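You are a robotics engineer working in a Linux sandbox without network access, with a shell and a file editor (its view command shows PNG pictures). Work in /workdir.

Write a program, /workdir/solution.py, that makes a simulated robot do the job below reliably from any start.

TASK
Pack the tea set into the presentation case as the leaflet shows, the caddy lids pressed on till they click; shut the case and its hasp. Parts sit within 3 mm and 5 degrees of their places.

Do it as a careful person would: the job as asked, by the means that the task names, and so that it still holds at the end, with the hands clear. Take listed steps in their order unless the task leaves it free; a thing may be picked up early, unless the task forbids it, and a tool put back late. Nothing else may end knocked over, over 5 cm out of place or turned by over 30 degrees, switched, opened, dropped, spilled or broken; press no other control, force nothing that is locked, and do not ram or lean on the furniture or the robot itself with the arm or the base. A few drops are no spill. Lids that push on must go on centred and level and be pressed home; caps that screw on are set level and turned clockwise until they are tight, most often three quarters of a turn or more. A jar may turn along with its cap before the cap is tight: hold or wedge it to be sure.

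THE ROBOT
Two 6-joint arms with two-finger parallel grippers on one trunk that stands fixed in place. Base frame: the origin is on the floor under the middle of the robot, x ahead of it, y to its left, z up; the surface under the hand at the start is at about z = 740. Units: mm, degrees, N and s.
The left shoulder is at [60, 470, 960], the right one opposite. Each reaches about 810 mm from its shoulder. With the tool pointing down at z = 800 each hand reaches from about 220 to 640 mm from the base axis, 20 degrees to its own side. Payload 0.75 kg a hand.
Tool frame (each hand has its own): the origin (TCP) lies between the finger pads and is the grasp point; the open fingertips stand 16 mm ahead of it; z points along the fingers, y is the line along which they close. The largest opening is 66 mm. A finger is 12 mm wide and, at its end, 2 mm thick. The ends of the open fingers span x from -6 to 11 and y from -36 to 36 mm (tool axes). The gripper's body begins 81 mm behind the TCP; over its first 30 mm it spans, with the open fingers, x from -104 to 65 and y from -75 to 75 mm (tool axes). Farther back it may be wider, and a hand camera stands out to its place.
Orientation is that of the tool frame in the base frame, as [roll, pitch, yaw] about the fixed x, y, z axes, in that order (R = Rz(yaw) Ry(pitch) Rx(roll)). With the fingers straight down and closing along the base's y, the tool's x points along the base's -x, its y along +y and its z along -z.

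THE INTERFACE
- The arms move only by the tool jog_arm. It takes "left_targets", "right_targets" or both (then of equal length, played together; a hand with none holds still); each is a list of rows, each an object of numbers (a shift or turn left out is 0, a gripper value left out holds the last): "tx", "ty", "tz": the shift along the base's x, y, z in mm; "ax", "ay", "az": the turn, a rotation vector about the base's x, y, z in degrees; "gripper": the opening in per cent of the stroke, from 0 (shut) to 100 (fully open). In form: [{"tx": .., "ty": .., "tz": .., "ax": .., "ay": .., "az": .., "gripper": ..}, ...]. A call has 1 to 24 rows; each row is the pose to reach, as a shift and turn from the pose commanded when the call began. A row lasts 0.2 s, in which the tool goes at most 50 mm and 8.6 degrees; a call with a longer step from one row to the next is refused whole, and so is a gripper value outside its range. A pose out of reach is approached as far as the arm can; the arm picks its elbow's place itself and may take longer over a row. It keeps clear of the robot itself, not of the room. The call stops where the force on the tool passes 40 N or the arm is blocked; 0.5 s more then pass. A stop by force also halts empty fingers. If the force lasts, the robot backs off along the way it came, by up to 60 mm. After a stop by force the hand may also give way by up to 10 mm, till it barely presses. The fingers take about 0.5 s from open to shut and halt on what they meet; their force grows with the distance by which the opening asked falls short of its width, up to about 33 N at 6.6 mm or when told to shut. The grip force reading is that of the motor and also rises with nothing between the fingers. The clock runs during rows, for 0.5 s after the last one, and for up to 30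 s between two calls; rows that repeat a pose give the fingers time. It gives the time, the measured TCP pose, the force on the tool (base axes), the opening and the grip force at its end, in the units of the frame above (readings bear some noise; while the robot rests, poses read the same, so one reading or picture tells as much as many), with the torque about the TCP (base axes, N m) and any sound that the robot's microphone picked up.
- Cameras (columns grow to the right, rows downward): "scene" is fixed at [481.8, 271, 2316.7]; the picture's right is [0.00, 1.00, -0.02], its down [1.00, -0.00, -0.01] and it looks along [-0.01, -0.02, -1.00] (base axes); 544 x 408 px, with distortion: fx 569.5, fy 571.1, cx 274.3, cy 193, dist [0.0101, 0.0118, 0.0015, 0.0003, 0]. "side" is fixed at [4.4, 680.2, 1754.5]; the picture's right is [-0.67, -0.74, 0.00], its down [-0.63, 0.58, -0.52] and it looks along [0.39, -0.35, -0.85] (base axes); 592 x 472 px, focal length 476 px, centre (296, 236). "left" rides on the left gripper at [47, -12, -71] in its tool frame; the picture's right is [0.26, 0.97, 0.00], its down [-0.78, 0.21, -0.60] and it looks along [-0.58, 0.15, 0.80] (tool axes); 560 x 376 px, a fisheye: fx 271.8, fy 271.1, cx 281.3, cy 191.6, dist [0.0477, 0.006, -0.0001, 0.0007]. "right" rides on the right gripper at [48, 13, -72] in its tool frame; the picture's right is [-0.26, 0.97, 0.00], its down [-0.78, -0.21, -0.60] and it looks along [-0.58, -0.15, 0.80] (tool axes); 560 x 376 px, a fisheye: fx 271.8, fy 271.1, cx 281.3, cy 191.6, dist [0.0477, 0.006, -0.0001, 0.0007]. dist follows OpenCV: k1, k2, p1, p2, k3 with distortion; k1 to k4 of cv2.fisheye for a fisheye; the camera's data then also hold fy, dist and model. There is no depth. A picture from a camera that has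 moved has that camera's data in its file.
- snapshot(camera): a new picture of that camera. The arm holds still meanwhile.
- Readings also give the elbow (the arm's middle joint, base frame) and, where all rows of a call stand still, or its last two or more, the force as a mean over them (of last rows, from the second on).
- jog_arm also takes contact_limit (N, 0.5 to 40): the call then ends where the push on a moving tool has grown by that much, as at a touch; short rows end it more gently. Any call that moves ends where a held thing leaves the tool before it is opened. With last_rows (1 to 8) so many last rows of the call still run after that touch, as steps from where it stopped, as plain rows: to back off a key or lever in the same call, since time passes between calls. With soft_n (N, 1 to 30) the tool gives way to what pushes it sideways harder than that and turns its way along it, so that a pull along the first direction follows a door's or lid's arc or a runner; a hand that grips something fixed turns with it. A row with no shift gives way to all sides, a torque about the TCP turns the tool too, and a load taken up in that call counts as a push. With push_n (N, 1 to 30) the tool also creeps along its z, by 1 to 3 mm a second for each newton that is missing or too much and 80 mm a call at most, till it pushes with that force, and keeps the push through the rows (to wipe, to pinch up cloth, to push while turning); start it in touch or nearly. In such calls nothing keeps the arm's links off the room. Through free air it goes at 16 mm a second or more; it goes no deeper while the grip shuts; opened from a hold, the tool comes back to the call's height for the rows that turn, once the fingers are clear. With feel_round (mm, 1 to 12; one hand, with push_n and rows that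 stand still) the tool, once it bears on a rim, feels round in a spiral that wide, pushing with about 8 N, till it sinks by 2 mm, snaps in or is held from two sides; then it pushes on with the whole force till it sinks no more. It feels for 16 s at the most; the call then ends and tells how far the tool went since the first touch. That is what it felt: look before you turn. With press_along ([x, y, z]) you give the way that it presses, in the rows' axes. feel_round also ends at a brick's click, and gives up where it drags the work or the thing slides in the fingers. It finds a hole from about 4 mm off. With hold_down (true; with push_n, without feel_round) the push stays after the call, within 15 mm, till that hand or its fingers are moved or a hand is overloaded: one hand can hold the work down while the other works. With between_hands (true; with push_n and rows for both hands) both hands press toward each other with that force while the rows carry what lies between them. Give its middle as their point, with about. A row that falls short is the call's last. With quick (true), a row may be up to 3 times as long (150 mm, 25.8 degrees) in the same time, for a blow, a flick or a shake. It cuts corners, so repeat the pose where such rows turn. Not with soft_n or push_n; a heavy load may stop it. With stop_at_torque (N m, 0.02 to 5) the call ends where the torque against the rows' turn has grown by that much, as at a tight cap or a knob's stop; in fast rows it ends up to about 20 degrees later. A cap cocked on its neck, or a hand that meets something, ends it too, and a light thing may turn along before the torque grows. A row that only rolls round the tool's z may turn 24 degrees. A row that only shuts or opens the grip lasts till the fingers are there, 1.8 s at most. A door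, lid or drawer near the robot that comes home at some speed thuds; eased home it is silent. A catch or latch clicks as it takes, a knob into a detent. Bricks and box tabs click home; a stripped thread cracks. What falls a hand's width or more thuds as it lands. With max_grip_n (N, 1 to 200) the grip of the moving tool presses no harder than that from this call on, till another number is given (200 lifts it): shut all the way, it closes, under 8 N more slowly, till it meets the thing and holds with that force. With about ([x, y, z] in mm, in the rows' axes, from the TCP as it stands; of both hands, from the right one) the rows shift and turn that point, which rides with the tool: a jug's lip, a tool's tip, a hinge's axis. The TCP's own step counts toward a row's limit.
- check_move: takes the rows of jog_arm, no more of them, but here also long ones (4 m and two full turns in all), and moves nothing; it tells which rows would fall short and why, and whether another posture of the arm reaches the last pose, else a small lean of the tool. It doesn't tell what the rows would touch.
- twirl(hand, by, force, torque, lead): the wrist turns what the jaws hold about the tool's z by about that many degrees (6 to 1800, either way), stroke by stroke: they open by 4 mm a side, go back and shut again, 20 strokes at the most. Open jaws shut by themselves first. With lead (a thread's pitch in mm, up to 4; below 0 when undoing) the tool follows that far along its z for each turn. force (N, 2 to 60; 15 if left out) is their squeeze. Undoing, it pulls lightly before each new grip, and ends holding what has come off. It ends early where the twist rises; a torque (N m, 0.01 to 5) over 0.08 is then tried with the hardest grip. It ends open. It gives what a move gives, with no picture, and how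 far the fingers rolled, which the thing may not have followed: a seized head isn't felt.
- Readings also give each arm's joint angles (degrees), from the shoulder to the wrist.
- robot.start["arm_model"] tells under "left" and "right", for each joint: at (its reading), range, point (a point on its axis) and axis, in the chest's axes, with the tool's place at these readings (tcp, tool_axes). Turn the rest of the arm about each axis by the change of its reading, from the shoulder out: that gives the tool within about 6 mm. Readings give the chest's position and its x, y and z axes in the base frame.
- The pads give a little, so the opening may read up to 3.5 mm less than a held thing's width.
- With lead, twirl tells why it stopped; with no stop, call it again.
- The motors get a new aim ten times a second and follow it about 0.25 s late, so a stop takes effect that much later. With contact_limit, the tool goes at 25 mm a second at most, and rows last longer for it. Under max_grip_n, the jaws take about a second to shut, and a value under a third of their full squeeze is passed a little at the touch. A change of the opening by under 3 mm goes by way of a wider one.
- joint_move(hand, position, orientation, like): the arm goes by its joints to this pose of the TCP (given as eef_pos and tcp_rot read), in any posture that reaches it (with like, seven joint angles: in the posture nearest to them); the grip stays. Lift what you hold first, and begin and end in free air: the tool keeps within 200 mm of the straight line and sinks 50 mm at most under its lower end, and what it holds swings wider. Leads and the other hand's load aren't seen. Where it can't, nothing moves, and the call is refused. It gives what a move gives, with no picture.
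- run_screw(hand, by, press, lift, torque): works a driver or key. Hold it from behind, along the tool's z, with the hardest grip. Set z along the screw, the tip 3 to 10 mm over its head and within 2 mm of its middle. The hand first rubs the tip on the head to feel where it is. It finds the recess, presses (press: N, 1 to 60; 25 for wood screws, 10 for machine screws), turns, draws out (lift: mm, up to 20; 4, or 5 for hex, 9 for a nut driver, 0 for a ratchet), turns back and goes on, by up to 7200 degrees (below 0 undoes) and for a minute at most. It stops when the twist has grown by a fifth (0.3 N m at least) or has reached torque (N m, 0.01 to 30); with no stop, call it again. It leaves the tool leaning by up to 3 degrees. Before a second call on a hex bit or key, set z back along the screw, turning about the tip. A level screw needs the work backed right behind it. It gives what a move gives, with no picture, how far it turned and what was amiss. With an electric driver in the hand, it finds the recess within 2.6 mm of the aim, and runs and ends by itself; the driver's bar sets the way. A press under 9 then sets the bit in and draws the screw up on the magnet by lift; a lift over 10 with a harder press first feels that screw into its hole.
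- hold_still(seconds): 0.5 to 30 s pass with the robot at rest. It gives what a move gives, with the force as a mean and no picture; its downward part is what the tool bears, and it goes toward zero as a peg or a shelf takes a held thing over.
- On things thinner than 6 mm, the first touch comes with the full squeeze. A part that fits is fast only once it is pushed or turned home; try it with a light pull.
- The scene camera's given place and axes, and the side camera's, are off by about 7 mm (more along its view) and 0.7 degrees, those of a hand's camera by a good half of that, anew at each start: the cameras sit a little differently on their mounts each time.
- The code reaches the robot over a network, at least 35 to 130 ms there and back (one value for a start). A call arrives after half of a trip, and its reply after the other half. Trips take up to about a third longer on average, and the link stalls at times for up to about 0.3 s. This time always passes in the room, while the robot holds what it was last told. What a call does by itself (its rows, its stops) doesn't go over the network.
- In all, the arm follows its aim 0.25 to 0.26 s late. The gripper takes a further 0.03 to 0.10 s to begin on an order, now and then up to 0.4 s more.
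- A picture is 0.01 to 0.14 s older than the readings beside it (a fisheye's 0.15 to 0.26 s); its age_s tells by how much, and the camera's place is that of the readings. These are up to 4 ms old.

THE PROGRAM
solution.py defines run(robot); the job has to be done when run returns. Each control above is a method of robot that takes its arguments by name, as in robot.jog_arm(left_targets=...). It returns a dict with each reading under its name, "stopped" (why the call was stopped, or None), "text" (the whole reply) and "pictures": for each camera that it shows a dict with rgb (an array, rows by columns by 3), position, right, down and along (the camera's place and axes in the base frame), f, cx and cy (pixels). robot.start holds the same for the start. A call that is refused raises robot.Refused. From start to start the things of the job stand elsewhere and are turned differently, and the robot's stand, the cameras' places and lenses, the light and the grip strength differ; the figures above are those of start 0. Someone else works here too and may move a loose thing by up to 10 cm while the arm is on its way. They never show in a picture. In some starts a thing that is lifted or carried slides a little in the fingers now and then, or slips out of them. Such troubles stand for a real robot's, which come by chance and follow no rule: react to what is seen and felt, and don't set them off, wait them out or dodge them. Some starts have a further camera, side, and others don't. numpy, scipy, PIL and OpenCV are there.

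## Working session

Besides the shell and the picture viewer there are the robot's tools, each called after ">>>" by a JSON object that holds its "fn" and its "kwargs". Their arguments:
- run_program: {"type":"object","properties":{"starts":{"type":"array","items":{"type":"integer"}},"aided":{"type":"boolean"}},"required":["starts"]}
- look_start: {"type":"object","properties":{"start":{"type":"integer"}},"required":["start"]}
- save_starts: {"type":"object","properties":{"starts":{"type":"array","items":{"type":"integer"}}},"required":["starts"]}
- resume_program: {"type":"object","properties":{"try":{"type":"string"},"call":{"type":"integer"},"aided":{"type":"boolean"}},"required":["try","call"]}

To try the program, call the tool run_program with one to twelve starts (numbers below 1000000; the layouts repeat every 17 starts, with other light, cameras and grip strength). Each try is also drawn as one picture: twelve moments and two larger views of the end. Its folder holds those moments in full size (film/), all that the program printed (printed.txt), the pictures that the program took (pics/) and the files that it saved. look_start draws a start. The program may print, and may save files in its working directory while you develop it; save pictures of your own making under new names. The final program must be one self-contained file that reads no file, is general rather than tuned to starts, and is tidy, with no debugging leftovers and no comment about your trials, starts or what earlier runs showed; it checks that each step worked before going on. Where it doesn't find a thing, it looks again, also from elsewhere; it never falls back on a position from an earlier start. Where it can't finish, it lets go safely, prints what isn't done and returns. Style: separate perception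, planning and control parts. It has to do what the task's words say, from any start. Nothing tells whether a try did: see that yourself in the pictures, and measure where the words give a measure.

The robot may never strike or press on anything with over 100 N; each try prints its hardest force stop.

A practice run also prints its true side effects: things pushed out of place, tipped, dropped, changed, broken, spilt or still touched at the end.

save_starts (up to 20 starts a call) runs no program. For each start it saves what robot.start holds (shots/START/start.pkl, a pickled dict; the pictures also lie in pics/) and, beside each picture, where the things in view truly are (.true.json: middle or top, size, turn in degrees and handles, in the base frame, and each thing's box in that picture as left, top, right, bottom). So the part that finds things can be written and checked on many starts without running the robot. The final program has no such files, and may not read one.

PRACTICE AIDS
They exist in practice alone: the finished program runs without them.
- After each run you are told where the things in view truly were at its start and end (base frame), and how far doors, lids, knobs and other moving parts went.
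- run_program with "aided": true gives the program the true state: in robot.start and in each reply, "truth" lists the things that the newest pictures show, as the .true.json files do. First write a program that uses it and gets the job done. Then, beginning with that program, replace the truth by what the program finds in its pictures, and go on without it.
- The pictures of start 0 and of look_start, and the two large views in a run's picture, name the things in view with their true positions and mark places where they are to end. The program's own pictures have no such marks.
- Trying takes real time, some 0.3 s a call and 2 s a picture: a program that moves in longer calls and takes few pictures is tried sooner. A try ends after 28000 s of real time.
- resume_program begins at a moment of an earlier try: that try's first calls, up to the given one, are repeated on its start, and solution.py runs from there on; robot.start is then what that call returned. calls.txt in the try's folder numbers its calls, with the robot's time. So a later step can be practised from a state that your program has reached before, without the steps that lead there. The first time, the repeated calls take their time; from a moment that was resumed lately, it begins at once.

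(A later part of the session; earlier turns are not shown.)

```bash
cd /workdir && cat src/j_find.py src/j_track.py
```

```text
# ======================================================================
# Perception: finding the parts in several views
# ======================================================================

SHAPES_OF_MATERIAL = [((BROWN,), 0.5, (SAUCER,)), ((RED, RUST), 0.01, (RED_CADDY, RED_LID)),
                      ((GREEN, OLIVE), 0.01, (GREEN_CADDY, GREEN_LID)),
                      ((GREY, DARK), 0.5, (CUP, TEAPOT, PITCHER, INFUSER, SIEVE, POT_LID))]
SURE = 0.7
SLIDING = spread(2, 2, 0.02, 0.01, 0.01, 0.01)
LYING_FLAT, LYING_TILTED, CAUGHT = spread(8, 8, 0.05, 0.02, 0.02, 10), spread(8, 8, 2, 6, 6, 10), spread(8, 8, 8, 10, 10, 10)


class Sunk:
    """A shape as it shows in the case: sunk up to a level, and before a backdrop of certain materials."""

    def __init__(self, shape, level, backdrop):
        self.shape, self.level, self.backdrop = shape, level, backdrop
        self.middle, self.grips, self.core = shape.middle, shape.grips, self

    def outline(self, eye):
        edges = self.shape.outline(eye)
        edges.inside = edges.inside & ~self.backdrop
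        return edges[edges.point[:, 2] > self.level]


class Footprints:
    """What some views show just above the ground, in the cells of a grid."""
    cell = 3.0

    def __init__(self, world, views, low, high):
        self.world, self.views = world, views
        grid = np.stack(np.meshgrid(*(np.arange(a, b, self.cell) for a, b in zip(low, high)), [0.0], indexing='ij'), -1)
        self.shape, self.points = grid.shape[:2], grid.reshape(-1, 3)
        self.points[:, 2] = world.ground(self.points) + 7.0
        self.open = world.in_work_area(self.points)
        self.pixels = [view.project(self.points) for view in views]
        self.labels = np.array([sample(view.labels, uv, DARK, cv2.INTER_NEAREST) for view, uv in zip(views, self.pixels)])
        distances = np.array([np.linalg.norm(self.points - view.eye, axis=1) for view in views])
        self.weights = np.float32(np.clip(330.0 / distances, 0, 1) ** 2 * (distances < 520.0))
        for view, weights in zip(views, self.weights):
            weights *= view.shows(self.points) & ~world.behind_case(view.eye, self.points, 4.0)
        self.inside_case = world.over_case(self.points, 4.0)
        clutter = np.uint8(~self.open | ~self.bare() & (self.weights.sum(0) > 0)).reshape(self.shape)
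        wide = cv2.morphologyEx(np.pad(clutter, 40, 'edge'), cv2.MORPH_OPEN, cv2.getStructuringElement(cv2.MORPH_ELLIPSE, (39, 39)))
        self.open &= wide[40:-40, 40:-40].ravel() == 0
        for part in world.parts:
            self.explain(part)

    def explain(self, part):
        """Leaves out the pixels that show this part."""
        for view, pixels, weights in zip(self.views, self.pixels, self.weights):
            mask = np.zeros_like(view.hidden)
            for hull in part.hulls():
                paint_hull(mask, view, hull)
            if mask.any():
                weights *= sample(grown(mask, 2), pixels, 0, cv2.INTER_NEAREST) == 0

    def share(self, kinds, cells=slice(None)):
        return np.sum(self.weights[:, cells] * among(self.labels[:, cells], kinds), 0)

    def bare(self):
        share = np.where(self.inside_case, self.share((LINING, BAMBOO, NAVY, BOARD, DARK)), self.share((TABLE, BOARD, BAMBOO)))
        return share > 0.3 * self.weights.sum(0)

    def spots(self):
        """Gives the middles of unexplained patches, the widest first, each with the shapes that its colours allow."""
        while True:
            total = self.weights.sum(0)
            taken = np.uint8(self.open & (total > 0.2) & ~self.bare()).reshape(self.shape)
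            width = cv2.distanceTransform(np.pad(taken, 1), cv2.DIST_L2, 5)[1:-1, 1:-1] * self.cell
            if width.max() < 8.5:
                return
            spot = self.points[cv2.GaussianBlur(width, (0, 0), 1.0).argmax()]
            away = np.linalg.norm((self.points - spot)[:, :2], axis=1)
            near = (away < 25.0) & (taken.ravel() > 0)
            self.open &= away > max(width.max(), 15.0)
            yield spot, [shape for kinds, least, shapes in SHAPES_OF_MATERIAL for shape in shapes
                         if self.share(kinds, near).sum() > least * total[near].sum()]

    def scoop(self):
        """The rough pose of the longish patch that is yellower than the boards, or None."""
        yellow = np.zeros(len(self.points))
        for view, pixels, labels, weights in zip(self.views, self.pixels, self.labels, self.weights):
            level = np.log(sample(view.image, pixels) + 3)
            yellow += weights * (level[:, 1] - level[:, 2]) * among(labels, (BOARD, BAMBOO, LINING))
        yellow = yellow / (self.weights.sum(0) + 1e-3) + 0.07 * (self.points[:, 2] < TABLE_Z + 10.0)
        yellow = np.float32(np.clip(yellow - 0.33, 0, 0.12) / 0.12 * (self.open & ~self.inside_case)).reshape(self.shape)
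        offsets = self.cell * np.moveaxis(np.indices((49, 49)) - 24.0, 0, -1)
        best = (0.35, None)
        for yaw in range(0, 180, 5):
            beyond = np.max(np.abs(offsets @ turn_z(yaw)[:2, :2]) - vec(SCOOP.half_length, SCOOP.radius), -1)
            inner, outer = beyond < 0, (beyond > 3) & (beyond < 12)
            merit = cv2.filter2D(yellow, -1, np.float32(inner / inner.sum() - outer / outer.sum()),
                                 borderType=cv2.BORDER_CONSTANT)
            if merit.max() > best[0]:
                best = (merit.max(), pose(self.points[merit.argmax()] - 7.0 * UP, turn_z(yaw)))
        return best[1]


def best_sights(world, views, spot, count, but=()):
    """The views that show the spot best, each with the pixels in which something may hide it."""
    around = spot + 25.0 * np.vstack([np.eye(3), -np.eye(3)[:2], 2 * UP])
    merits = [np.mean(view.shows(around) & ~world.behind_case(view.eye, around)) ** 2 * view.scale_at(spot)
              for view in views]
    return [(views[i], world.hidden_at(views[i], spot + 10.0 * UP, but))
            for i in np.argsort(merits)[::-1][:count] if merits[i] > 0.55 * max(merits)]


def resting_poses(world, shape, spot):
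    """Ways in which the shape may rest with its middle over the spot, each with the information that it holds."""
    ring = Edges.circle(spot, 30.0, ANY_CHANGE, 24)
    levels = world.ground(ring.point)

    def over_spot(R):
        return pose(spot - R @ shape.middle, R)

    for level in np.unique(levels):
        for tilt in shape.tilts:
            for yaw in range(0, 360, 30) if tilt % 180 else [0]:
                T = over_spot(turn_z(yaw) @ turn([0, tilt, 0]))
                points = apply(T, shape.body)
                lowest = points[:, 2].min(where=points[:, 0] > min(world.edge, spot[0] - 5.0), initial=np.inf)
                yield shifted(T, UP * (level - lowest)), LYING_TILTED if tilt % 180 else LYING_FLAT
    if np.ptp(levels):
        downhill = unit((levels.mean() - levels) @ ring.outward)
        for tilt in (12, 25):
            yield world.dropped(shape, over_spot(turn(np.cross(UP, downhill) * tilt))), LYING_TILTED
    if world.over_case(spot, 10.0):
        top = max([TABLE_Z + INSERT_TOP] + [part.top[2] for part in world.parts
                                            if norm((part.middle - spot)[:2]) < 45.0])
        for tilt, yaw in [(0, 0)] + [(tilt, yaw) for tilt in (15, 30, 50) for yaw in range(0, 360, 45)]:
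            T = over_spot(turn_z(yaw) @ turn([0, tilt, 0]))
            for level in np.arange(top, TABLE_Z + INSERT_TOP - 0.6 * shape.height, -8.0):
                yield shifted(T, UP * (level - apply(T, shape.body)[:, 2].min())), CAUGHT


def scoop_rests(world, T):
    """Ways in which the scoop may rest about the pose T: level, or with one end on something higher."""
    level = pose(T[:3, 3], turn_z(heading(T[:3, 0])))
    poses = [world.dropped(SCOOP, level @ pose(R=turn([0, pitch, 0]))) for pitch in np.arange(-12, 12.1, 0.5)]
    lowest = min(poses, key=lambda T: T[2, 3])
    prior = LYING_FLAT if lowest[2, 2] > 0.9999 else spread(8, 8, 0.3, 0.5, 0.5, 10)
    return [(shifted(lowest, lowest[:3, 1] * side), prior) for side in (0.0, 2.5, -2.5)]


def evidence(view, hidden, edges, uv, normals):
    """How well the picture bears out each edge sample at the pixels uv (up to 1), and whether it can tell."""
    seen = sample(hidden, uv, 1, cv2.INTER_NEAREST) == 0
    step = normals * max(1.5, 1.8 * view.scale_at(edges.point.mean(0)))
    inner, outer = np.log(sample(view.image, np.stack([uv - step, uv + step])) + 10)
    sharp = np.clip(strength(outer - inner, edges.change) / 0.3, -0.5, 1.0)
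    within = np.maximum(view.holds(uv - step, edges.inside), sharp * (edges.inside >= MIRROR))
    bounds = np.maximum(within - view.holds(uv + step, edges.inside), np.where(view.lenient(edges, uv), 0.7 * sharp, -1.0))
    return seen * np.where(edges.inside > 0, bounds, sharp), seen


def contrast(shape, T, sights, shifts):
    """For each shift of the shape, roughly the share of its edges that the pictures have."""
    gain, count = np.zeros(len(shifts)), 8.0
    middle = apply(T, shape.middle)
    for view, hidden in sights:
        edges = shape.outline(apply(inverse(T), view.eye))[::2].placed(T)
        if len(edges):
            uv, normals = view.trace(edges)
            uv = uv + (view.project(middle + shifts) - view.project(middle))[:, None]
            gains, seen = evidence(view, hidden, edges, uv, normals)
            gain, count = gain + gains.sum(1), count + seen.sum(1)
    return gain / count


def aim_teapot(T, sights):
    """The teapot's pose, turned about its axis till its spout and its handle lie on those in the pictures."""
    def merit(T):
        total = 0.0
        for view, hidden in sights:
            edges = TEAPOT.tubes(apply(inverse(T), view.eye)).placed(T)
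            if len(edges):
                gains, seen = evidence(view, hidden, edges, *view.trace(edges))
                total += gains.sum() - 0.3 * seen.sum()
        return total

    return max((T @ pose(R=turn_z(angle)) for angle in np.arange(0.0, 360.0, 2.5)), key=merit)


def merit_of(shape, T, sights):
    """The share of the shape's edges that the pictures have, where each view may be a little off."""
    fits = [refine(shape.outline, [sight], T, SLIDING, (3, 2)) for sight in sights]
    return sum(fit.agreeing for fit in fits) / (sum(fit.visible for fit in fits) + 10.0)


def best_rest(shape, starts, sights):
    """The part that results from the most promising of some (pose, information) to start from."""
    def fitted(shape, T, prior):
        reaches = (7, 5, 4, 3, 2) if sights[0][0].scale_at(T[:3, 3]) > 1.3 else (4, 3, 2)
        T = refine(shape.outline, sights, T, prior, (12, 9, 9, 7, 5) * (prior is CAUGHT) + reaches).T
        return Part(shape, T, merit_of(shape, T, sights) + 0.04 * (T[2, 2] > 0.999)), prior

    part, prior = max((fitted(shape.core, *start) for start in starts), key=lambda fit: fit[0].merit)
    return fitted(shape, aim_teapot(part.T, sights), prior)[0] if shape is TEAPOT else part


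def identify(world, sights, spot, shapes):
    """For each shape that may lie at the spot, the part that best explains the views."""
    slant = np.mean([(view.eye - spot) / (view.eye - spot)[2] for view, _ in sights], 0) - UP
    grid = cube_grid(45.0, 2.5)
    grid = grid[grid[:, 2] == 0]
    parts, best_rough = {}, 0.0
    for upright in (True, False):
        guesses = {shape: [] for shape in shapes}
        for shape in shapes:
            reach = slant * 0.45 * shape.height
            along = np.clip(grid @ reach / (reach @ reach + 1e-6), -1, 1)
            shifts = grid[np.linalg.norm(grid - along[:, None] * reach, axis=1) < 13.0]
            for T, prior in resting_poses(world, shape, spot + 0.9 * reach):
                if upright == (T[2, 2] > 0.999):
                    merits = contrast(shape.core, T, sights[:3], shifts)
                    guesses[shape].append((merits.max(), shifted(T, shifts[merits.argmax()]), prior))
                    best_rough = max(best_rough, merits.max())
        for shape in shapes:
            starts = [guess[1:] for guess in sorted(guesses[shape], key=lambda guess: -guess[0])[:4 + len(guesses[shape]) // 20]
                      if guess[0] > max(best_rough - 0.22, 0.2)]
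            if starts:
                part = best_rest(shape, starts, sights)
                parts[shape] = max(part, parts.get(shape, part), key=lambda part: part.merit)
        if any(part.merit > SURE + 0.06 for part in parts.values()):
            break
    return parts


def find_parts(world, views, low, high):
    """The parts that the set still lacks, as far as the views show them between two corners; and the spots in doubt."""
    footprints = Footprints(world, views, low, high)
    missing, spots = world.missing(), []
    for spot, shapes in footprints.spots():
        shapes = [shape for shape in shapes if shape in missing]
        if not shapes:
            continue
        parts = identify(world, best_sights(world, views, spot, 4), spot, shapes)
        parts = {shape: part for shape, part in parts.items() if not world.on_leaflet(part.middle)}
        spots.append((spot, parts))
        best = max(parts.values(), key=lambda part: part.merit, default=None)
        if best and best.merit > 0.45:
            footprints.explain(best)
    merits = np.array([[parts[shape].merit if shape in parts else 0.0 for shape in missing] for _, parts in spots])
    found, doubtful = [], dict(enumerate(spot for spot, _ in spots))
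    for i, k in zip(*linear_sum_assignment(merits.reshape(len(spots), len(missing)), maximize=True)):
        if merits[i, k] > 0.45:
            part = spots[i][1][missing[k]]
            found.append(part)
            if part.merit > max([SURE] + [other.merit + 0.04 for other in spots[i][1].values() if other is not part]):
                del doubtful[i]
    T = footprints.scoop() if SCOOP in missing else None
    if T is not None:
        found.append(best_rest(SCOOP, scoop_rests(world, T), best_sights(world, views, T[:3, 3], 3)))
    return found, [doubtful[i] for i in sorted(doubtful, key=lambda i: -merits[i].max(initial=0.0))]


# ======================================================================
# Perception: a known part in one close view
# ======================================================================

SEATED, ASKEW = spread(3, 3, 0.6, 1.2, 1.2, 6), spread(4, 4, 3, 5, 5, 6)


def disc(reach, step):
    """Level shifts up to the reach."""
    axis = np.arange(-(reach // step), reach // step + 1) * step
    shifts = np.stack(np.meshgrid(axis, axis, [0.0]), -1).reshape(-1, 3)
    return shifts[np.linalg.norm(shifts, axis=1) <= reach]


def trimmed(part, sights):
    """The part; the teapot turned a little, till its spout and its handle cover what is least tinted in the pictures."""
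    def merit(angle):
        total, T = -0.17 * abs(angle), part.T @ pose(R=turn_z(angle))
        for view, hidden in sights:
            edges = TEAPOT.tubes(apply(inverse(T), view.eye)).placed(T)
            uv = view.project(edges.point + vec(-1.2, 1.2)[:, None, None] * edges.outward)
            level = np.log(sample(view.image, uv) + 3)
            inner, outer = np.minimum(np.linalg.norm(level[..., ::2] - level[..., 1:2], axis=-1), 0.45)
            total += (outer - inner) @ (sample(hidden, uv, 1, cv2.INTER_NEAREST) == 0).all(0)
        return total

    if part.shape is TEAPOT:
        part.T = part.T @ pose(R=turn_z(max(range(-20, 21), key=merit)))
    return part


def see_again(world, view, part, reach=14.0):
    """The part as the view shows it, within reach of where it was and resting as it did."""
    shape, shifts = part.shape, disc(reach, 1.5)
    sights = [(view, world.hidden_at(view, part.middle, [part]))]
    turns = [0.0] if shape is not SCOOP and abs(part.T[2, 2]) > 0.9 else [0.0, -9.0, 9.0]
    prior = spread(8, 8, 0.7, 0.02, 0.02, 10) if abs(part.T[2, 2]) > 0.9999 else LYING_TILTED
    starts = [(part.T, prior)]
    for angle in turns:
        T = turned_about(part.T, part.middle, turn_z(angle))
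        starts.append((shifted(T, shifts[contrast(shape.core, T, sights, shifts).argmax()]), prior))
    return trimmed(best_rest(shape, starts, sights), sights)


def see_packed(world, views, part, place):
    """The part as the views show it: seated at its place, unless they bear out much better that it is caught above it."""
    sights = [(view, world.hidden_at(view, part.top, [part] + world.beneath(place))) for view in views]
    seated, shifts = world.seated(part, place), disc(6.0, 1.5)
    backdrop = CHINA if part.shape in (POT_LID, SIEVE) else 0

    def fitted(lift, prior, search):
        shape, T = Sunk(part.shape, place.sunk + 1.0 - lift if place.sunk else -1.0, backdrop), shifted(seated, UP * lift)
        if search:
            T = shifted(T, shifts[contrast(shape, T, sights, shifts).argmax()])
        seen = best_rest(shape, [(T, prior)], sights)
        return Part(part.shape, seen.T, seen.merit)

    fits = [fitted(0.0, SEATED, False), fitted(0.0, SEATED, True)]
    fits += [fitted(lift, ASKEW, lift > 0) for lift in np.linspace(0.0, place.entry, 2 + int(place.entry / 9.0))]
    handicaps = [0.0, 0.04] + [0.13] * (len(fits) - 2)
    best = fits[np.argmax([fit.merit - handicap for fit, handicap in zip(fits, handicaps)])]
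    if place.base and not has_its_top(best, views):
        best.merit = 0.0
    return trimmed(best, sights)


def has_its_top(part, views):
    """Whether the middle of a round part's top is of its material, which tells it from the rim of what would bear it."""
    shape = part.shape
    points = apply(part.T, Edges.circle(UP * (shape.height - 3.0), 0.5 * shape.profile[-1, 0], ANY_CHANGE, 12).point)
    shares = [view.holds(view.project(points), shape.skins[-1]).mean() for view in views if view.shows(points).all()]
    return max(shares, default=1.0) > 0.2


def see_in_hand(view, tool, part, hold):
    """The part as the view shows it between the fingers; hold is the pose that it should have in the tool's frame."""
    shape, T, sights = part.shape, tool @ hold, [(view, view.hidden)]
    pad = apply(T, UP * part.grip.height)
    at_pad = np.kron(np.eye(2), tool[:3, :3].T)
    at_pad[:3, 3:] = tool[:3, :3].T @ np.radians(np.cross(np.eye(3), pad - T[:3, 3])).T
    prior = at_pad.T @ spread(2, 0.6, 2, 2, 5, 3) @ at_pad
    best = Part(shape, T, 0.4)
    for shift, reaches in ((0.0, ()), (2.0, ()), (-2.0, ()), (0.0, (14, 10))):
        fit = refine(shape.outline, sights, shifted(T, shift * T[:3, 2]), prior, reaches + (6, 4, 3, 2), T)
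        if fit.support > best.merit + 0.02 * (abs(shift) + len(reaches)):
            best = Part(shape, fit.T, fit.support)
    shifts, least = disc(18.0, 1.8)[:, [0, 2, 1]] @ tool[:3, :3].T, best.merit + 0.15
    for angle in sorted(range(-84, 85, 12), key=abs):
        if best.merit > SURE:
            break
        start = turned_about(T, pad, turn(angle * tool[:3, 1]))
        start = shifted(start, shifts[contrast(shape, start, sights, shifts).argmax()])
        fit = refine(shape.outline, sights, start, prior, (9, 6, 4, 3, 2))
        if fit.support > max(best.merit, least):
            best = Part(shape, fit.T, fit.support)
    return trimmed(best, sights)


def see_hasp(world, view):
    """The hasp's angle as the view shows it, and its shift from where it should be; or None."""
    brass = np.uint8((view.image @ np.float32(YELLOWER) > 0.2 * view.image[..., 1] + 2.0) & (view.hidden == 0))
    contours = cv2.findContours(brass, cv2.RETR_EXTERNAL, cv2.CHAIN_APPROX_SIMPLE)[0]
    patches = [np.float32(cv2.convexHull(contour)[:, 0]) for contour in contours if cv2.contourArea(contour) > 300]
    best = (0.5, None)
    for angle in range(-40, 91, 2):
        corners = apply(world.case @ hasp_pose(world.lid_angle, angle), HASP_PLATE)
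        plate, middle = np.float32(view.project(corners)), corners.mean(0)
        for patch in patches:
            here, there = centroid(plate), centroid(patch)
            shift = (view.rays(there) - view.rays(here)) * norm(middle - view.eye)
            common = cv2.intersectConvexConvex(plate + np.float32(there - here), patch)[0]
            merit = common / (cv2.contourArea(plate) + cv2.contourArea(patch) - common) - 0.02 * norm(shift)
            if merit > best[0]:
                best = (merit, (angle, shift))
    say('   hasp', best)  #DEV
    return best[1]


def centroid(polygon):
    moments = cv2.moments(polygon)
    return vec(moments['m10'], moments['m01']) / (moments['m00'] + 1e-9)
```

```bash
cd /workdir && cat src/i_world.py src/j_eyes.py
```

```text
# ======================================================================
# Perception: what stands where
# ======================================================================

class Solid:
    """An obstacle: a distance function in the frame T, and points that enclose it."""

    def __init__(self, T, distance, points):
        self.to_own, self.distance = inverse(T), distance
        points = apply(T, points)
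        self.low, self.high = points.min(0), points.max(0)


def block(low, high, T=np.eye(4)):
    low, high = vec(*low), vec(*high)
    return Solid(T, lambda points: box_distance(points, low, high), box_points(low, high))


def leaning_board(corners):
    """The leaflet as an obstacle: it stands on the near side of its outline and leans back."""
    along = np.roll(corners, -1, 0) - corners
    normals = unit(np.cross(along, UP))
    normals *= np.sign(np.sum(normals * (corners - corners.mean(0)), 1))[:, None]
    normals[:, 2] = 0.3 * np.maximum(-normals[:, 0], 0.0)
    offsets = np.sum(normals * corners, 1) + 10.0
    return Solid(pose(), lambda points: np.max(points @ normals.T - offsets, -1),
                 np.vstack([corners - 20.0, corners + vec(20, 20, 320)]))


class World:
    """The case, the boards, the leaflet and the parts, as far as they have been seen."""

    def __init__(self, calibration):
        self.calibration = calibration
        self.board_names, self.leaflet, self.parts, self.unknown = [], None, [], []
        self.lid_angle, self.lid_touched, self.hasp_shut = LID_OPEN, False, False

    @property
    def case(self):
        return self.calibration.landmark('case')

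    @property
    def lid(self):
        return self.case @ lid_pose(self.lid_angle)

    @property
    def boards(self):
        return [self.calibration.landmark(name) for name in self.board_names]

    @property
    def middle(self):
        """The point between the boards, by which the table and what surrounds it are placed."""
        return np.mean([T[:3, 3] for T in self.boards], 0)

    @property
    def edge(self):
        """How far ahead the table begins."""
        return self.middle[0] - TABLE_NEAR

    def landmarks(self):
        return {name: self.calibration.landmark(name) for name in ['case'] + self.board_names}

    def behind_case(self, eye, points, margin=0.0):
        """Whether the lid, or for points beside it the case's lower half, stands in the line of sight."""
        return crosses_box(self.lid, LID_BOX, eye, points, margin) | (
            crosses_box(self.case, CASE_BOX, eye, points, margin) & ~self.over_case(points, 1.0))

    def landmark_outline(self, name, eye):
        """The edges of a landmark, in its own frame, that the case leaves in sight."""
        if name == 'case' and not self.lid_angle:
            return shut_case_outline(eye)
        filled = [part.place.name for part in self.parts if part.place]
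        edges = case_outline(eye, filled) if name == 'case' else board_outline(eye)
        T = self.calibration.landmark(name)
        return edges[~self.behind_case(apply(T, eye), apply(T, edges.point), 2.5)]

    def survey_from_above(self, view):
        """Finds the case, the boards and the leaflet afresh in an overhead view."""
        lid_angles = [0.0, 45.0, 60.0, 75.0, 88.0, LID_OPEN] if self.lid_touched else [LID_OPEN]
        seen, boards = spot_case(view, lid_angles, self.case if self.parts else None), spot_boards(view)
        if not seen or len(boards) < 2:
            return False
        case, self.lid_angle = seen
        before, self.board_names = self.landmarks() if self.board_names else {}, ['left board', 'right board']
        for name, T in zip(['case'] + self.board_names, [case] + boards):
            self.calibration.set_landmark(name, T)
        self.follow(before)
        self.update_leaflet(view)
        return True

    def update_leaflet(self, view):
        """Takes the leaflet's outline from an overhead view, unless that shows less of it than an earlier one."""
        def area(corners):
            return 0.0 if corners is None else cv2.contourArea(np.float32(corners[:, :2]))

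        corners = spot_leaflet(view)
        if area(corners) > 0.9 * area(self.leaflet):
            self.leaflet = corners

    def in_work_area(self, points):
        offset = points - self.middle
        inside = (offset[..., 0] > -TABLE_NEAR - 3) & (offset[..., 0] < 400) & (offset[..., 1] > -595) & (offset[..., 1] < 575)
        return inside & ~self.on_leaflet(points)

    def on_leaflet(self, points):
        return np.False_ if self.leaflet is None else leaning_board(self.leaflet).distance(points) <= 0

    def over_case(self, points, margin=0.0):
        return np.all(np.abs(apply(inverse(self.case), points)[..., :2]) < CASE_HALF + margin, -1)

    def ground(self, points):
        """The height of what lies under the points: the table, a board or the case's insert."""
        height = np.full(np.shape(points)[:-1], TABLE_Z)
        for T in self.boards:
            height[np.all(np.abs(apply(inverse(T), points)[..., :2]) < BOARD_HALF, -1)] += BOARD_THICK
        return np.where(self.over_case(points), TABLE_Z + INSERT_TOP, height)

    def dropped(self, shape, T):
        """The pose at which the shape, lowered straight, meets the ground."""
        points = apply(T, shape.body)
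        return shifted(T, UP * np.max(self.ground(points) - points[:, 2]))

    def follow(self, before):
        """Parts go along with the landmark that bears them; before has the landmarks' earlier poses."""
        for name, T in before.items():
            change, half = self.calibration.landmark(name) @ inverse(T), CASE_HALF if name == 'case' else BOARD_HALF
            for part in self.parts:
                if np.all(np.abs(apply(inverse(T), part.middle)[:2]) < half):
                    part.T = change @ part.T

    def packed(self, place):
        return next((part for part in self.parts if part.place is place), None)

    def beneath(self, place):
        """The packed parts on which the one at this place stands."""
        return [self.packed(place.base)] + self.beneath(place.base) if place and place.base else []

    def target_at(self, place):
        """The target at a place; where the part stands on another, it goes halfway toward that one's middle."""
        T = self.case @ place.T
        if place.base:
            off = self.packed(place.base).top - T[:3, 3]
            T = shifted(T, off * vec(1, 1, 0) * (1.0 if place.shape in CADDY_LIDS else 0.5))
        return Target(T, place)

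    def seated(self, part, place):
        """The part's pose, level and at the place's height."""
        return pose([*part.middle[:2], place.T[2, 3] + TABLE_Z], turn_z(heading(part.T[:3, 0])))

    def place_under(self, part):
        """The open place, if any, in which the part seems to sit."""
        for place in PLACES:
            if place.shape is part.shape and not self.packed(place) and all(self.beneath(place)):
                if norm(part.middle - apply(self.case @ place.T, part.shape.middle)) < 8.0 and part.tilt < 15.0:
                    return place
        return None

    def skew(self, part):
        """The angle by which a part that is not round is turned from the case's long side."""
        return 0.0 if part.shape.round else wrap(2 * (heading(part.T[:3, 0]) - heading(self.case[:3, 0]))) / 2

    def is_seated(self, part, place, leeway=0.0):
        """Whether the part is seen to sit at the place, both in the case and on the part that bears it."""
        goal, shape = self.case @ place.T, part.shape
        aside = norm((part.middle - goal[:3, 3])[:2])
        astride = max([0.0] + [norm((part.middle - base.middle)[:2]) for base in self.beneath(place)])
        raised = apply(part.T, shape.body[shape.body[:, 2] == 0.0])[:, 2].max() - goal[2, 3]
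        turned = abs(self.skew(part))
        say('   judged', part.middle - apply(goal, shape.middle), 'tilt %.1f turned %.1f aside %.1f raised %.1f astride %.1f' % (part.tilt, turned, aside, raised, astride))  #DEV
        return max(aside - (2.0 if place.base else 3.6), astride - 3.2, raised - 5.0, part.tilt - 5.0, turned - 3.5) < leeway

    def missing(self):
        """The shape of each part of the set that has not been found."""
        return [shape for shape, count in TEA_SET.items()
                for _ in range(count - sum(part.shape is shape for part in self.parts))]

    def case_hulls(self):
        return [apply(self.case, box_points(*CASE_BOX, 6)), apply(self.lid, box_points(*LID_BOX, 6))]

    def covers(self):
        """Convex things that may hide the landmarks; a packed part counts from just above the insert."""
        floor = vec(-np.inf, -np.inf, TABLE_Z + INSERT_TOP + 4.0)
        return [np.maximum(hull, floor) if part.place else hull for part in self.parts for hull in part.hulls()]

    def case_solids(self, T=None):
        """The case's lower half and its lid, as it stands or at the pose T."""
        T = self.case if T is None else T
        return [Solid(T, case_distance, box_points(*CASE_BOX)),
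                Solid(T @ lid_pose(self.lid_angle), lid_distance, np.vstack([box_points(*LID_BOX), box_points(*HASP_BOX)]))]

    def part_solids(self, but=()):
        return [Solid(part.T, part.shape.distance, np.vstack(part.shape.hulls)) for part in self.parts if part not in but] + [
            block(spot - vec(28, 28, 7), spot + vec(28, 28, 52)) for spot in self.unknown]

    def grounds(self, case=None):
        """What parts stand on: the table, the boards and the case's lower half."""
        return [block((self.edge - 15, -1500, 0), (1500, 1500, TABLE_Z)), self.case_solids(case)[0]] + [
            Solid(T, board_distance, box_points(vec(*-BOARD_HALF, 0), vec(*BOARD_HALF, BOARD_THICK))) for T in self.boards]

    def furniture(self):
        """The robot's stand, the wall shelf and the linen at the table's right end, and the leaflet."""
        x, y = self.middle[:2]
        solids = [block((-300, -700, 0), (176, 700, 872)), block((x - 325, -1500, 1257), (1500, y - 649, 2000)),
                  block((x - 200, -1500, 0), (1500, y - 600, TABLE_Z + 35))]
        return solids + ([] if self.leaflet is None else [leaning_board(self.leaflet)])

    def obstacles(self, but=()):
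        return self.furniture() + self.case_solids()[1:] + self.part_solids(but)

    def solids(self, but=()):
        return self.grounds() + self.obstacles(but)

    def hidden_at(self, view, point, but=()):
        """The pixels in which something may hide a part at the point."""
        mask = np.zeros_like(view.hidden)
        case, lid = self.case_hulls()
        if not self.over_case(point, 10.0):
            ahead = point + np.linspace(0, 1, 40)[:, None] * (view.eye - point)
            for solid, hull in zip(self.case_solids(), (case, lid)):
                if solid.distance(apply(solid.to_own, ahead)).min() < 30.0 and self.behind(view, point, solid):
                    paint_hull(mask, view, hull)
        sight = unit(point - view.eye)
        for part in self.parts:
            offset = part.middle - point
            if part not in but and offset @ sight < -5.0 and norm(np.cross(offset, sight)) < 100.0:
                for hull in part.hulls():
                    paint_hull(mask, view, hull)
        return grown(mask, 2) | view.hidden

    @staticmethod
    def behind(view, point, solid):
        """Whether the way from the point to the camera leads toward the solid."""
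        here, nearer = solid.distance(apply(solid.to_own, [point, point + 20.0 * unit(view.eye - point)]))
        return nearer < here + 3.0


class Eyes:
    """Takes pictures, and places their cameras by the edges of the case and the boards."""

    def __init__(self, robot, world):
        self.robot, self.world, self.calibration = robot, world, world.calibration
        pictures = robot.start['pictures']
        self.gains = {camera: white_balance(pictures[camera]) for camera in ('scene',) + SIDES}
        self.blank = {side: self._seat(side, pictures[side], robot.start[side + '_finger_gap']) for side in SIDES}

    def _seat(self, side, picture, gap):
        """Finds the camera's place on the hand; gives a view that knows how far each pixel is from being hidden."""
        calibration = self.calibration
        view = View(picture, calibration.mount(side))
        calibration.seat_camera(side, camera_seat(view, gap))
        calibration.observe(view, lambda x: calibration.mount(side, x),
                            [(lambda eye: finger_outline(gap), lambda x: small_poses(0 * x[..., :6]), view.hidden)], (2, 2))
        free = np.pad(1 - (view.hidden | finger_mask(view, pose(), FULL_GAP)), 1)
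        view.inset = cv2.distanceTransform(free, cv2.DIST_L2, 3)[1:-1, 1:-1]
        return view

    def _place(self, name):
        return lambda x: self.calibration.landmark(name, x)

    def _shapes(self, names, hidden):
        return [(lambda eye, name=name: self.world.landmark_outline(name, eye), self._place(name), hidden)
                for name in names]

    def _covered(self, view, margin):
        covered = np.zeros_like(view.hidden)
        for points in self.world.covers():
            paint_hull(covered, view, points)
        return grown(covered, margin) | view.hidden

    def overhead(self, picture=None):
        picture = picture or self.robot.snapshot(camera='scene')['pictures']['scene']
        return View(picture, self.calibration.mount('scene'), self.gains['scene'])

    def find_landmarks(self):
        """Finds the case and the boards afresh from above; gives the view."""
        view = self.overhead()
        if not self.world.survey_from_above(view):
            raise Trouble('the case or a board is not in sight')
        before = self.world.landmarks()
        self.calibration.observe(view, lambda x: self.calibration.mount('scene', x),
                                 self._shapes(before, self._covered(view, 1)), (4, 3, 2, 2))
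        self.world.follow(before)
        self.world.update_leaflet(view)
        return view

    def look(self, arm):
        """A view from the arm's camera; it also tells how the part in the hand sits there."""
        calibration, side = self.calibration, arm.side
        picture = self.robot.snapshot(camera=side)['pictures'][side]
        arm.angles = arm.linkage.solve(camera_pose(picture) @ inverse(calibration.base[side]))[0]
        view = View(picture, arm.pose @ calibration.mount(side), self.gains[side])
        view.side, view.angles = side, arm.angles
        view.hidden |= finger_mask(view, arm.pose, arm.gap)
        gilded = np.zeros_like(view.hidden)
        paint_hull(gilded, view, self.world.case_hulls()[0])
        view.labels[(gilded > 0) & (view.labels == BOARD)] = GREY
        if arm.load:
            seen = see_in_hand(view, arm.pose, arm.load, arm.hold)
            arm.load.merit = seen.merit
            arm.carry(arm.load, inverse(arm.pose) @ seen.T)
        self.register(view)
        arm.carry(arm.load, arm.hold)
        return view

    def register(self, view):
        """Places a new view; where it bears out a landmark poorly, it tries whether the landmarks have been nudged."""
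        calibration, before, prior = self.calibration, self.world.landmarks(), self.calibration.state()
        merit = self.locate(view)
        if any(agreeing < 0.78 * visible - 2 for agreeing, visible in view.support.values()):
            least = -np.inf if view.astray else merit + 5.0
            calibration.restore(prior)
            for name in view.support:
                calibration.loosen(name, (5.0, 5.0, 1.7))
            if self.locate(view) < least:
                calibration.restore(prior)
                self.locate(view)
        self.world.follow(before)

    def locate(self, view):
        """Places a hand's view by the landmarks and learns from it, unless they are not where they should be.

        Afterwards view.astray names the landmarks that were not, and view.anchor is the case's pose.
        """
        calibration, world = self.calibration, self.world

        def camera(x):
            return calibration.tool(view.side, view.angles, x) @ calibration.mount(view.side, x)

        view.place(camera(calibration.x))
        covered = self._covered(view, 4)
        names, doubt = [], 0.0
        for name, T in world.landmarks().items():
            points = apply(T, world.landmark_outline(name, apply(inverse(T), view.eye)).point)
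            points = points[sample(covered, view.project(points), 1, cv2.INTER_NEAREST) == 0]
            if len(points) >= 6:
                names.append(name)
                doubt = max(doubt, calibration.doubt(view, camera, self._place(name), points[::4]))
        guesses = [None] if names else []
        if doubt > 12.0:
            guesses += [calibration.explain_turn(camera, view.T[:3, :3] @ rotvec) for rotvec in rough_turns(view, world)]
        reaches = [reach for reach in (20, 14, 10, 7) if reach < 3 * doubt] + [5, 3, 2, 2]
        before, fits = calibration.state(), []
        for guess in guesses:
            counts = calibration.observe(view, camera, self._shapes(names, covered), reaches, guess)
            fits.append((np.sum(counts, 0) @ vec(1.0, -0.62), dict(zip(names, counts)), calibration.state()))
            calibration.restore(before)
            if np.sum(counts, 0) @ vec(1.0, -0.85) > 0.0 and fits[-1][0] > 25.0:
                break
        merit, view.support, after = max(fits, key=lambda fit: fit[0], default=(0.0, {}, before))
        view.astray = [name for name, (agreeing, visible) in view.support.items()
                       if agreeing < (0.6 if name == 'case' else 0.5) * visible - 8]
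        if not view.astray and (doubt < 20.0 or merit > 12.0):
            calibration.restore(after)
        view.place(camera(calibration.x))
        view.anchor = world.case
        height, width = view.hidden.shape
        ground = view.on_level(np.mgrid[1.5:width:4, 1.5:height:4].T, TABLE_Z)
        view.cluttered = grown(cv2.resize(np.uint8(~world.in_work_area(ground)), (width, height)), 3)
        return merit

    def relocate(self, view):
        """Places an earlier view anew, by what has been learnt since."""
        before = self.calibration.state()
        self.calibration.forget_slack(view.side, 0.0)
        self.locate(view)
        self.calibration.restore(before)
        view.place(self.world.case @ inverse(view.anchor) @ view.T)
```

```bash
cd /workdir && grep -n -A1 '.\{121,\}' src/f_layout.py src/k_plan.py src/l_haul.py src/l_shut.py | grep -v '#DEV$'; cat exp/rec.py exp/wrap.py exp/e13.py
```

```text
src/f_layout.py:78:        T, score = chart.search(T[:3, 3], 24.0, heading(T[:3, 0]) + np.arange(-7, 8), 85, lambda T: shapes(T, angle), worth)
src/f_layout.py-79-        fits.append((score, T, angle))
--
src/k_plan.py:30:    return (np.linalg.norm(poses[:, :3, 3] - T[:3, 3], axis=1) < 100.0) & (np.sum(poses[:, :3, :3] * T[:3, :3], (1, 2)) > 2.8)
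src/k_plan.py-31-
--
src/k_plan.py:95:            ends = [raised(linkage, T, lowest + lift, pull) if lift or pull else T for T, pull in zip((start, goal), pulls)]
src/k_plan.py-96-            if swerve is None:
--
src/k_plan.py:112:        poses = np.array(between(start, first, 15.0, 6.0) + [T for pair in pairs for T in swing(linkage, *pair, (25.0, 8.0))]
src/k_plan.py-113-                         + between(last, goal, 15.0, 6.0))
--
src/l_haul.py:118:                    merit = step / (len(way) - 1) + 0.3 * (step == len(way) - 1) - 0.05 * worst.min() - 0.35 * (width < 40.0)
src/l_haul.py-119-                    hauls.append(Haul(merit, arm, width, grasps[worst.argmin()], way[1:step + 1]))
--
src/l_shut.py:49:                            for first in range(50, 101, 10) for last in (30, 40, 50) for skew in range(-24, 25, 8)], HASP_OPENING)
src/l_shut.py-50-

# ---------------- development wrapper (not part of the final program)
import pickle as _pickle
np.set_printoptions(suppress=True, precision=1, linewidth=200)
_LOGF = open('log.txt', 'w')
def say(*a):
    print(*a, file=_LOGF, flush=True)
class Recorder:
    def __init__(s, robot):
        s._r = robot; s.start = robot.start; s.Refused = robot.Refused; s.n = 0; s.last = robot.start
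        s._f = open('calls.pkl', 'wb'); s._put('start', {}, robot.start)
    def _put(s, name, kw, o):
        o = dict(o)
        if o.get('pictures'):
            o['pictures'] = {c: dict(p, rgb=cv2.imencode('.png', np.asarray(p['rgb'])[..., :3], [cv2.IMWRITE_PNG_COMPRESSION, 1])[1].tobytes()) for c, p in o['pictures'].items()}
        _pickle.dump((name, kw, o), s._f); s._f.flush()
    def __getattr__(s, name):
        f = getattr(s._r, name)
        def call(**kw):
            o = f(**kw); s.n += 1; s._put(name, kw, o); s.last = o if 'time_s' in o else s.last
            extra = {k: v for k, v in o.items() if not k.startswith(('left_', 'right_', 'chest')) and k not in ('text', 'pictures', 'truth', 'time_s', 'stops so far') and 'allow a turn' not in k and not k.startswith('stopped in') and v}
            if extra: say('   call', s.n, name, extra)
            return o
        return call
    def note(s, kind, **k):
        _pickle.dump(('note', dict(k, kind=kind, n=s.n), {}), s._f); s._f.flush()

class _Saver(_pickle.Pickler):
    def persistent_id(s, o):
        if isinstance(o, Recorder): return ('robot',)
        if isinstance(o, type) and globals().get(o.__name__) is o and o.__module__ == Recorder.__module__: return ('g', o.__name__)
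        if isinstance(o, (Turned, Scoop)): return ('s', o.name)
        if isinstance(o, Place): return ('p', o.name)
class _Loader(_pickle.Unpickler):
    def persistent_load(s, k):
        if k[0] == 'robot': return s.robot
        if k[0] == 'g': return globals()[k[1]]
        return next(x for x in (TEA_SET if k[0] == 's' else PLACES) if x.name == k[1])
_DEV = {}
def checkpoint(job, label=''):
    robot = _DEV['robot']; n = robot.n + _DEV.get('base', 0)
    say('== checkpoint', n, label, 't', robot.last['time_s'], 'cpu %.0f' % time.process_time())
    import gzip
    for v in job.rig.eyes.blank.values(): v.image = v.raw = v.labels = None; v.inset = np.round(v.inset)
    with gzip.open('ck%d.pkl' % n, 'wb', 1) as f: _Saver(f, 4).dump(job)
def load_checkpoint(path, robot):
    import gzip
    L = _Loader(gzip.open(path, 'rb')); L.robot = robot
    return L.load()
def dev_begin(robot):
    "gives the recorder and the resumed job, if any"
    import os, re
    robot = _DEV['robot'] = Recorder(robot); job = None
    if robot.start['time_s'] > 0:
        run, n = open('/workdir/resume.txt').read().split()
        _DEV['base'] = int(n); job = load_checkpoint('/workdir/runs/%s/ck%s.pkl' % (run, n), robot)
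        for p in job.world.parts: p.grip = getattr(p, 'grip', Part(p.shape, p.T).grip)
    return robot, job
def dev_view(kind, view, seen, was):
    robot = _DEV['robot']; d = difference(seen.T, was.T)
    say('   %s #%d %s merit %.2f d %s tilt %.1f' % (kind, robot.n, seen.shape.name, seen.merit, d, seen.tilt), {k[0]: '%d/%d' % tuple(v) for k, v in view.support.items()}, view.astray or '')
    robot.note('view', what=kind, shape=seen.shape.name, T=seen.T, was=was.T, cam=view.T, merit=seen.merit, hidden=np.packbits(view.hidden))
def dev_note(kind, view, world):
    robot = _DEV['robot']
    say('   %s #%d' % (kind, robot.n), {k[0]: '%d/%d' % tuple(v) for k, v in getattr(view, 'support', {}).items()}, getattr(view, 'astray', '') or '')
    robot.note('lidview', what=kind, cam=view.T, case=world.case, lid=world.lid_angle, hidden=np.packbits(view.hidden))
def dev_snap(rig, arm):
    side = arm.side
    picture = rig.robot.snapshot(camera=side)['pictures'][side]
    dev_note('snap', View(picture, arm.pose @ rig.calibration.mount(side)), rig.world)
    if 'side' in _DEV.get('cams', ()): rig.robot.snapshot(camera='side')
def dev_trouble(e):
    import traceback
    say('!! trouble:', e, '' if isinstance(e, Trouble) else traceback.format_exc())
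    _DEV['troubles'] = _DEV.get('troubles', 0) + 1
    if _DEV['troubles'] > _DEV.get('most', 7): raise SystemError('too many troubles')

_stock = Rig.take_stock
def take_stock(self):
    _DEV['stock'] = _DEV.get('stock', 0) + 1
    if _DEV['stock'] > 7: raise SystemError('too many surveys')
    _stock(self)
Rig.take_stock = take_stock
def run(robot):
    robot, job = dev_begin(robot)
    job = job or Job(robot)
    job.rig.vain_eyes = getattr(job.rig, 'vain_eyes', [])
    try:
        job.work()
        print('DONE')
    except Trouble as e:
        print('FAILED', e); checkpoint(job, 'giving up'); _DEV['stock'] = 0
        job.give_up(e)
    except SystemError as e:
        print('FAILED', e)
    checkpoint(job, 'end')
    print('calls', robot.n, 'cpu %.0f' % time.process_time(), 'case', job.world.case[:2, 3], heading(job.world.case[:3, 0]), 'missing', [s.name for s in job.world.missing()])
```

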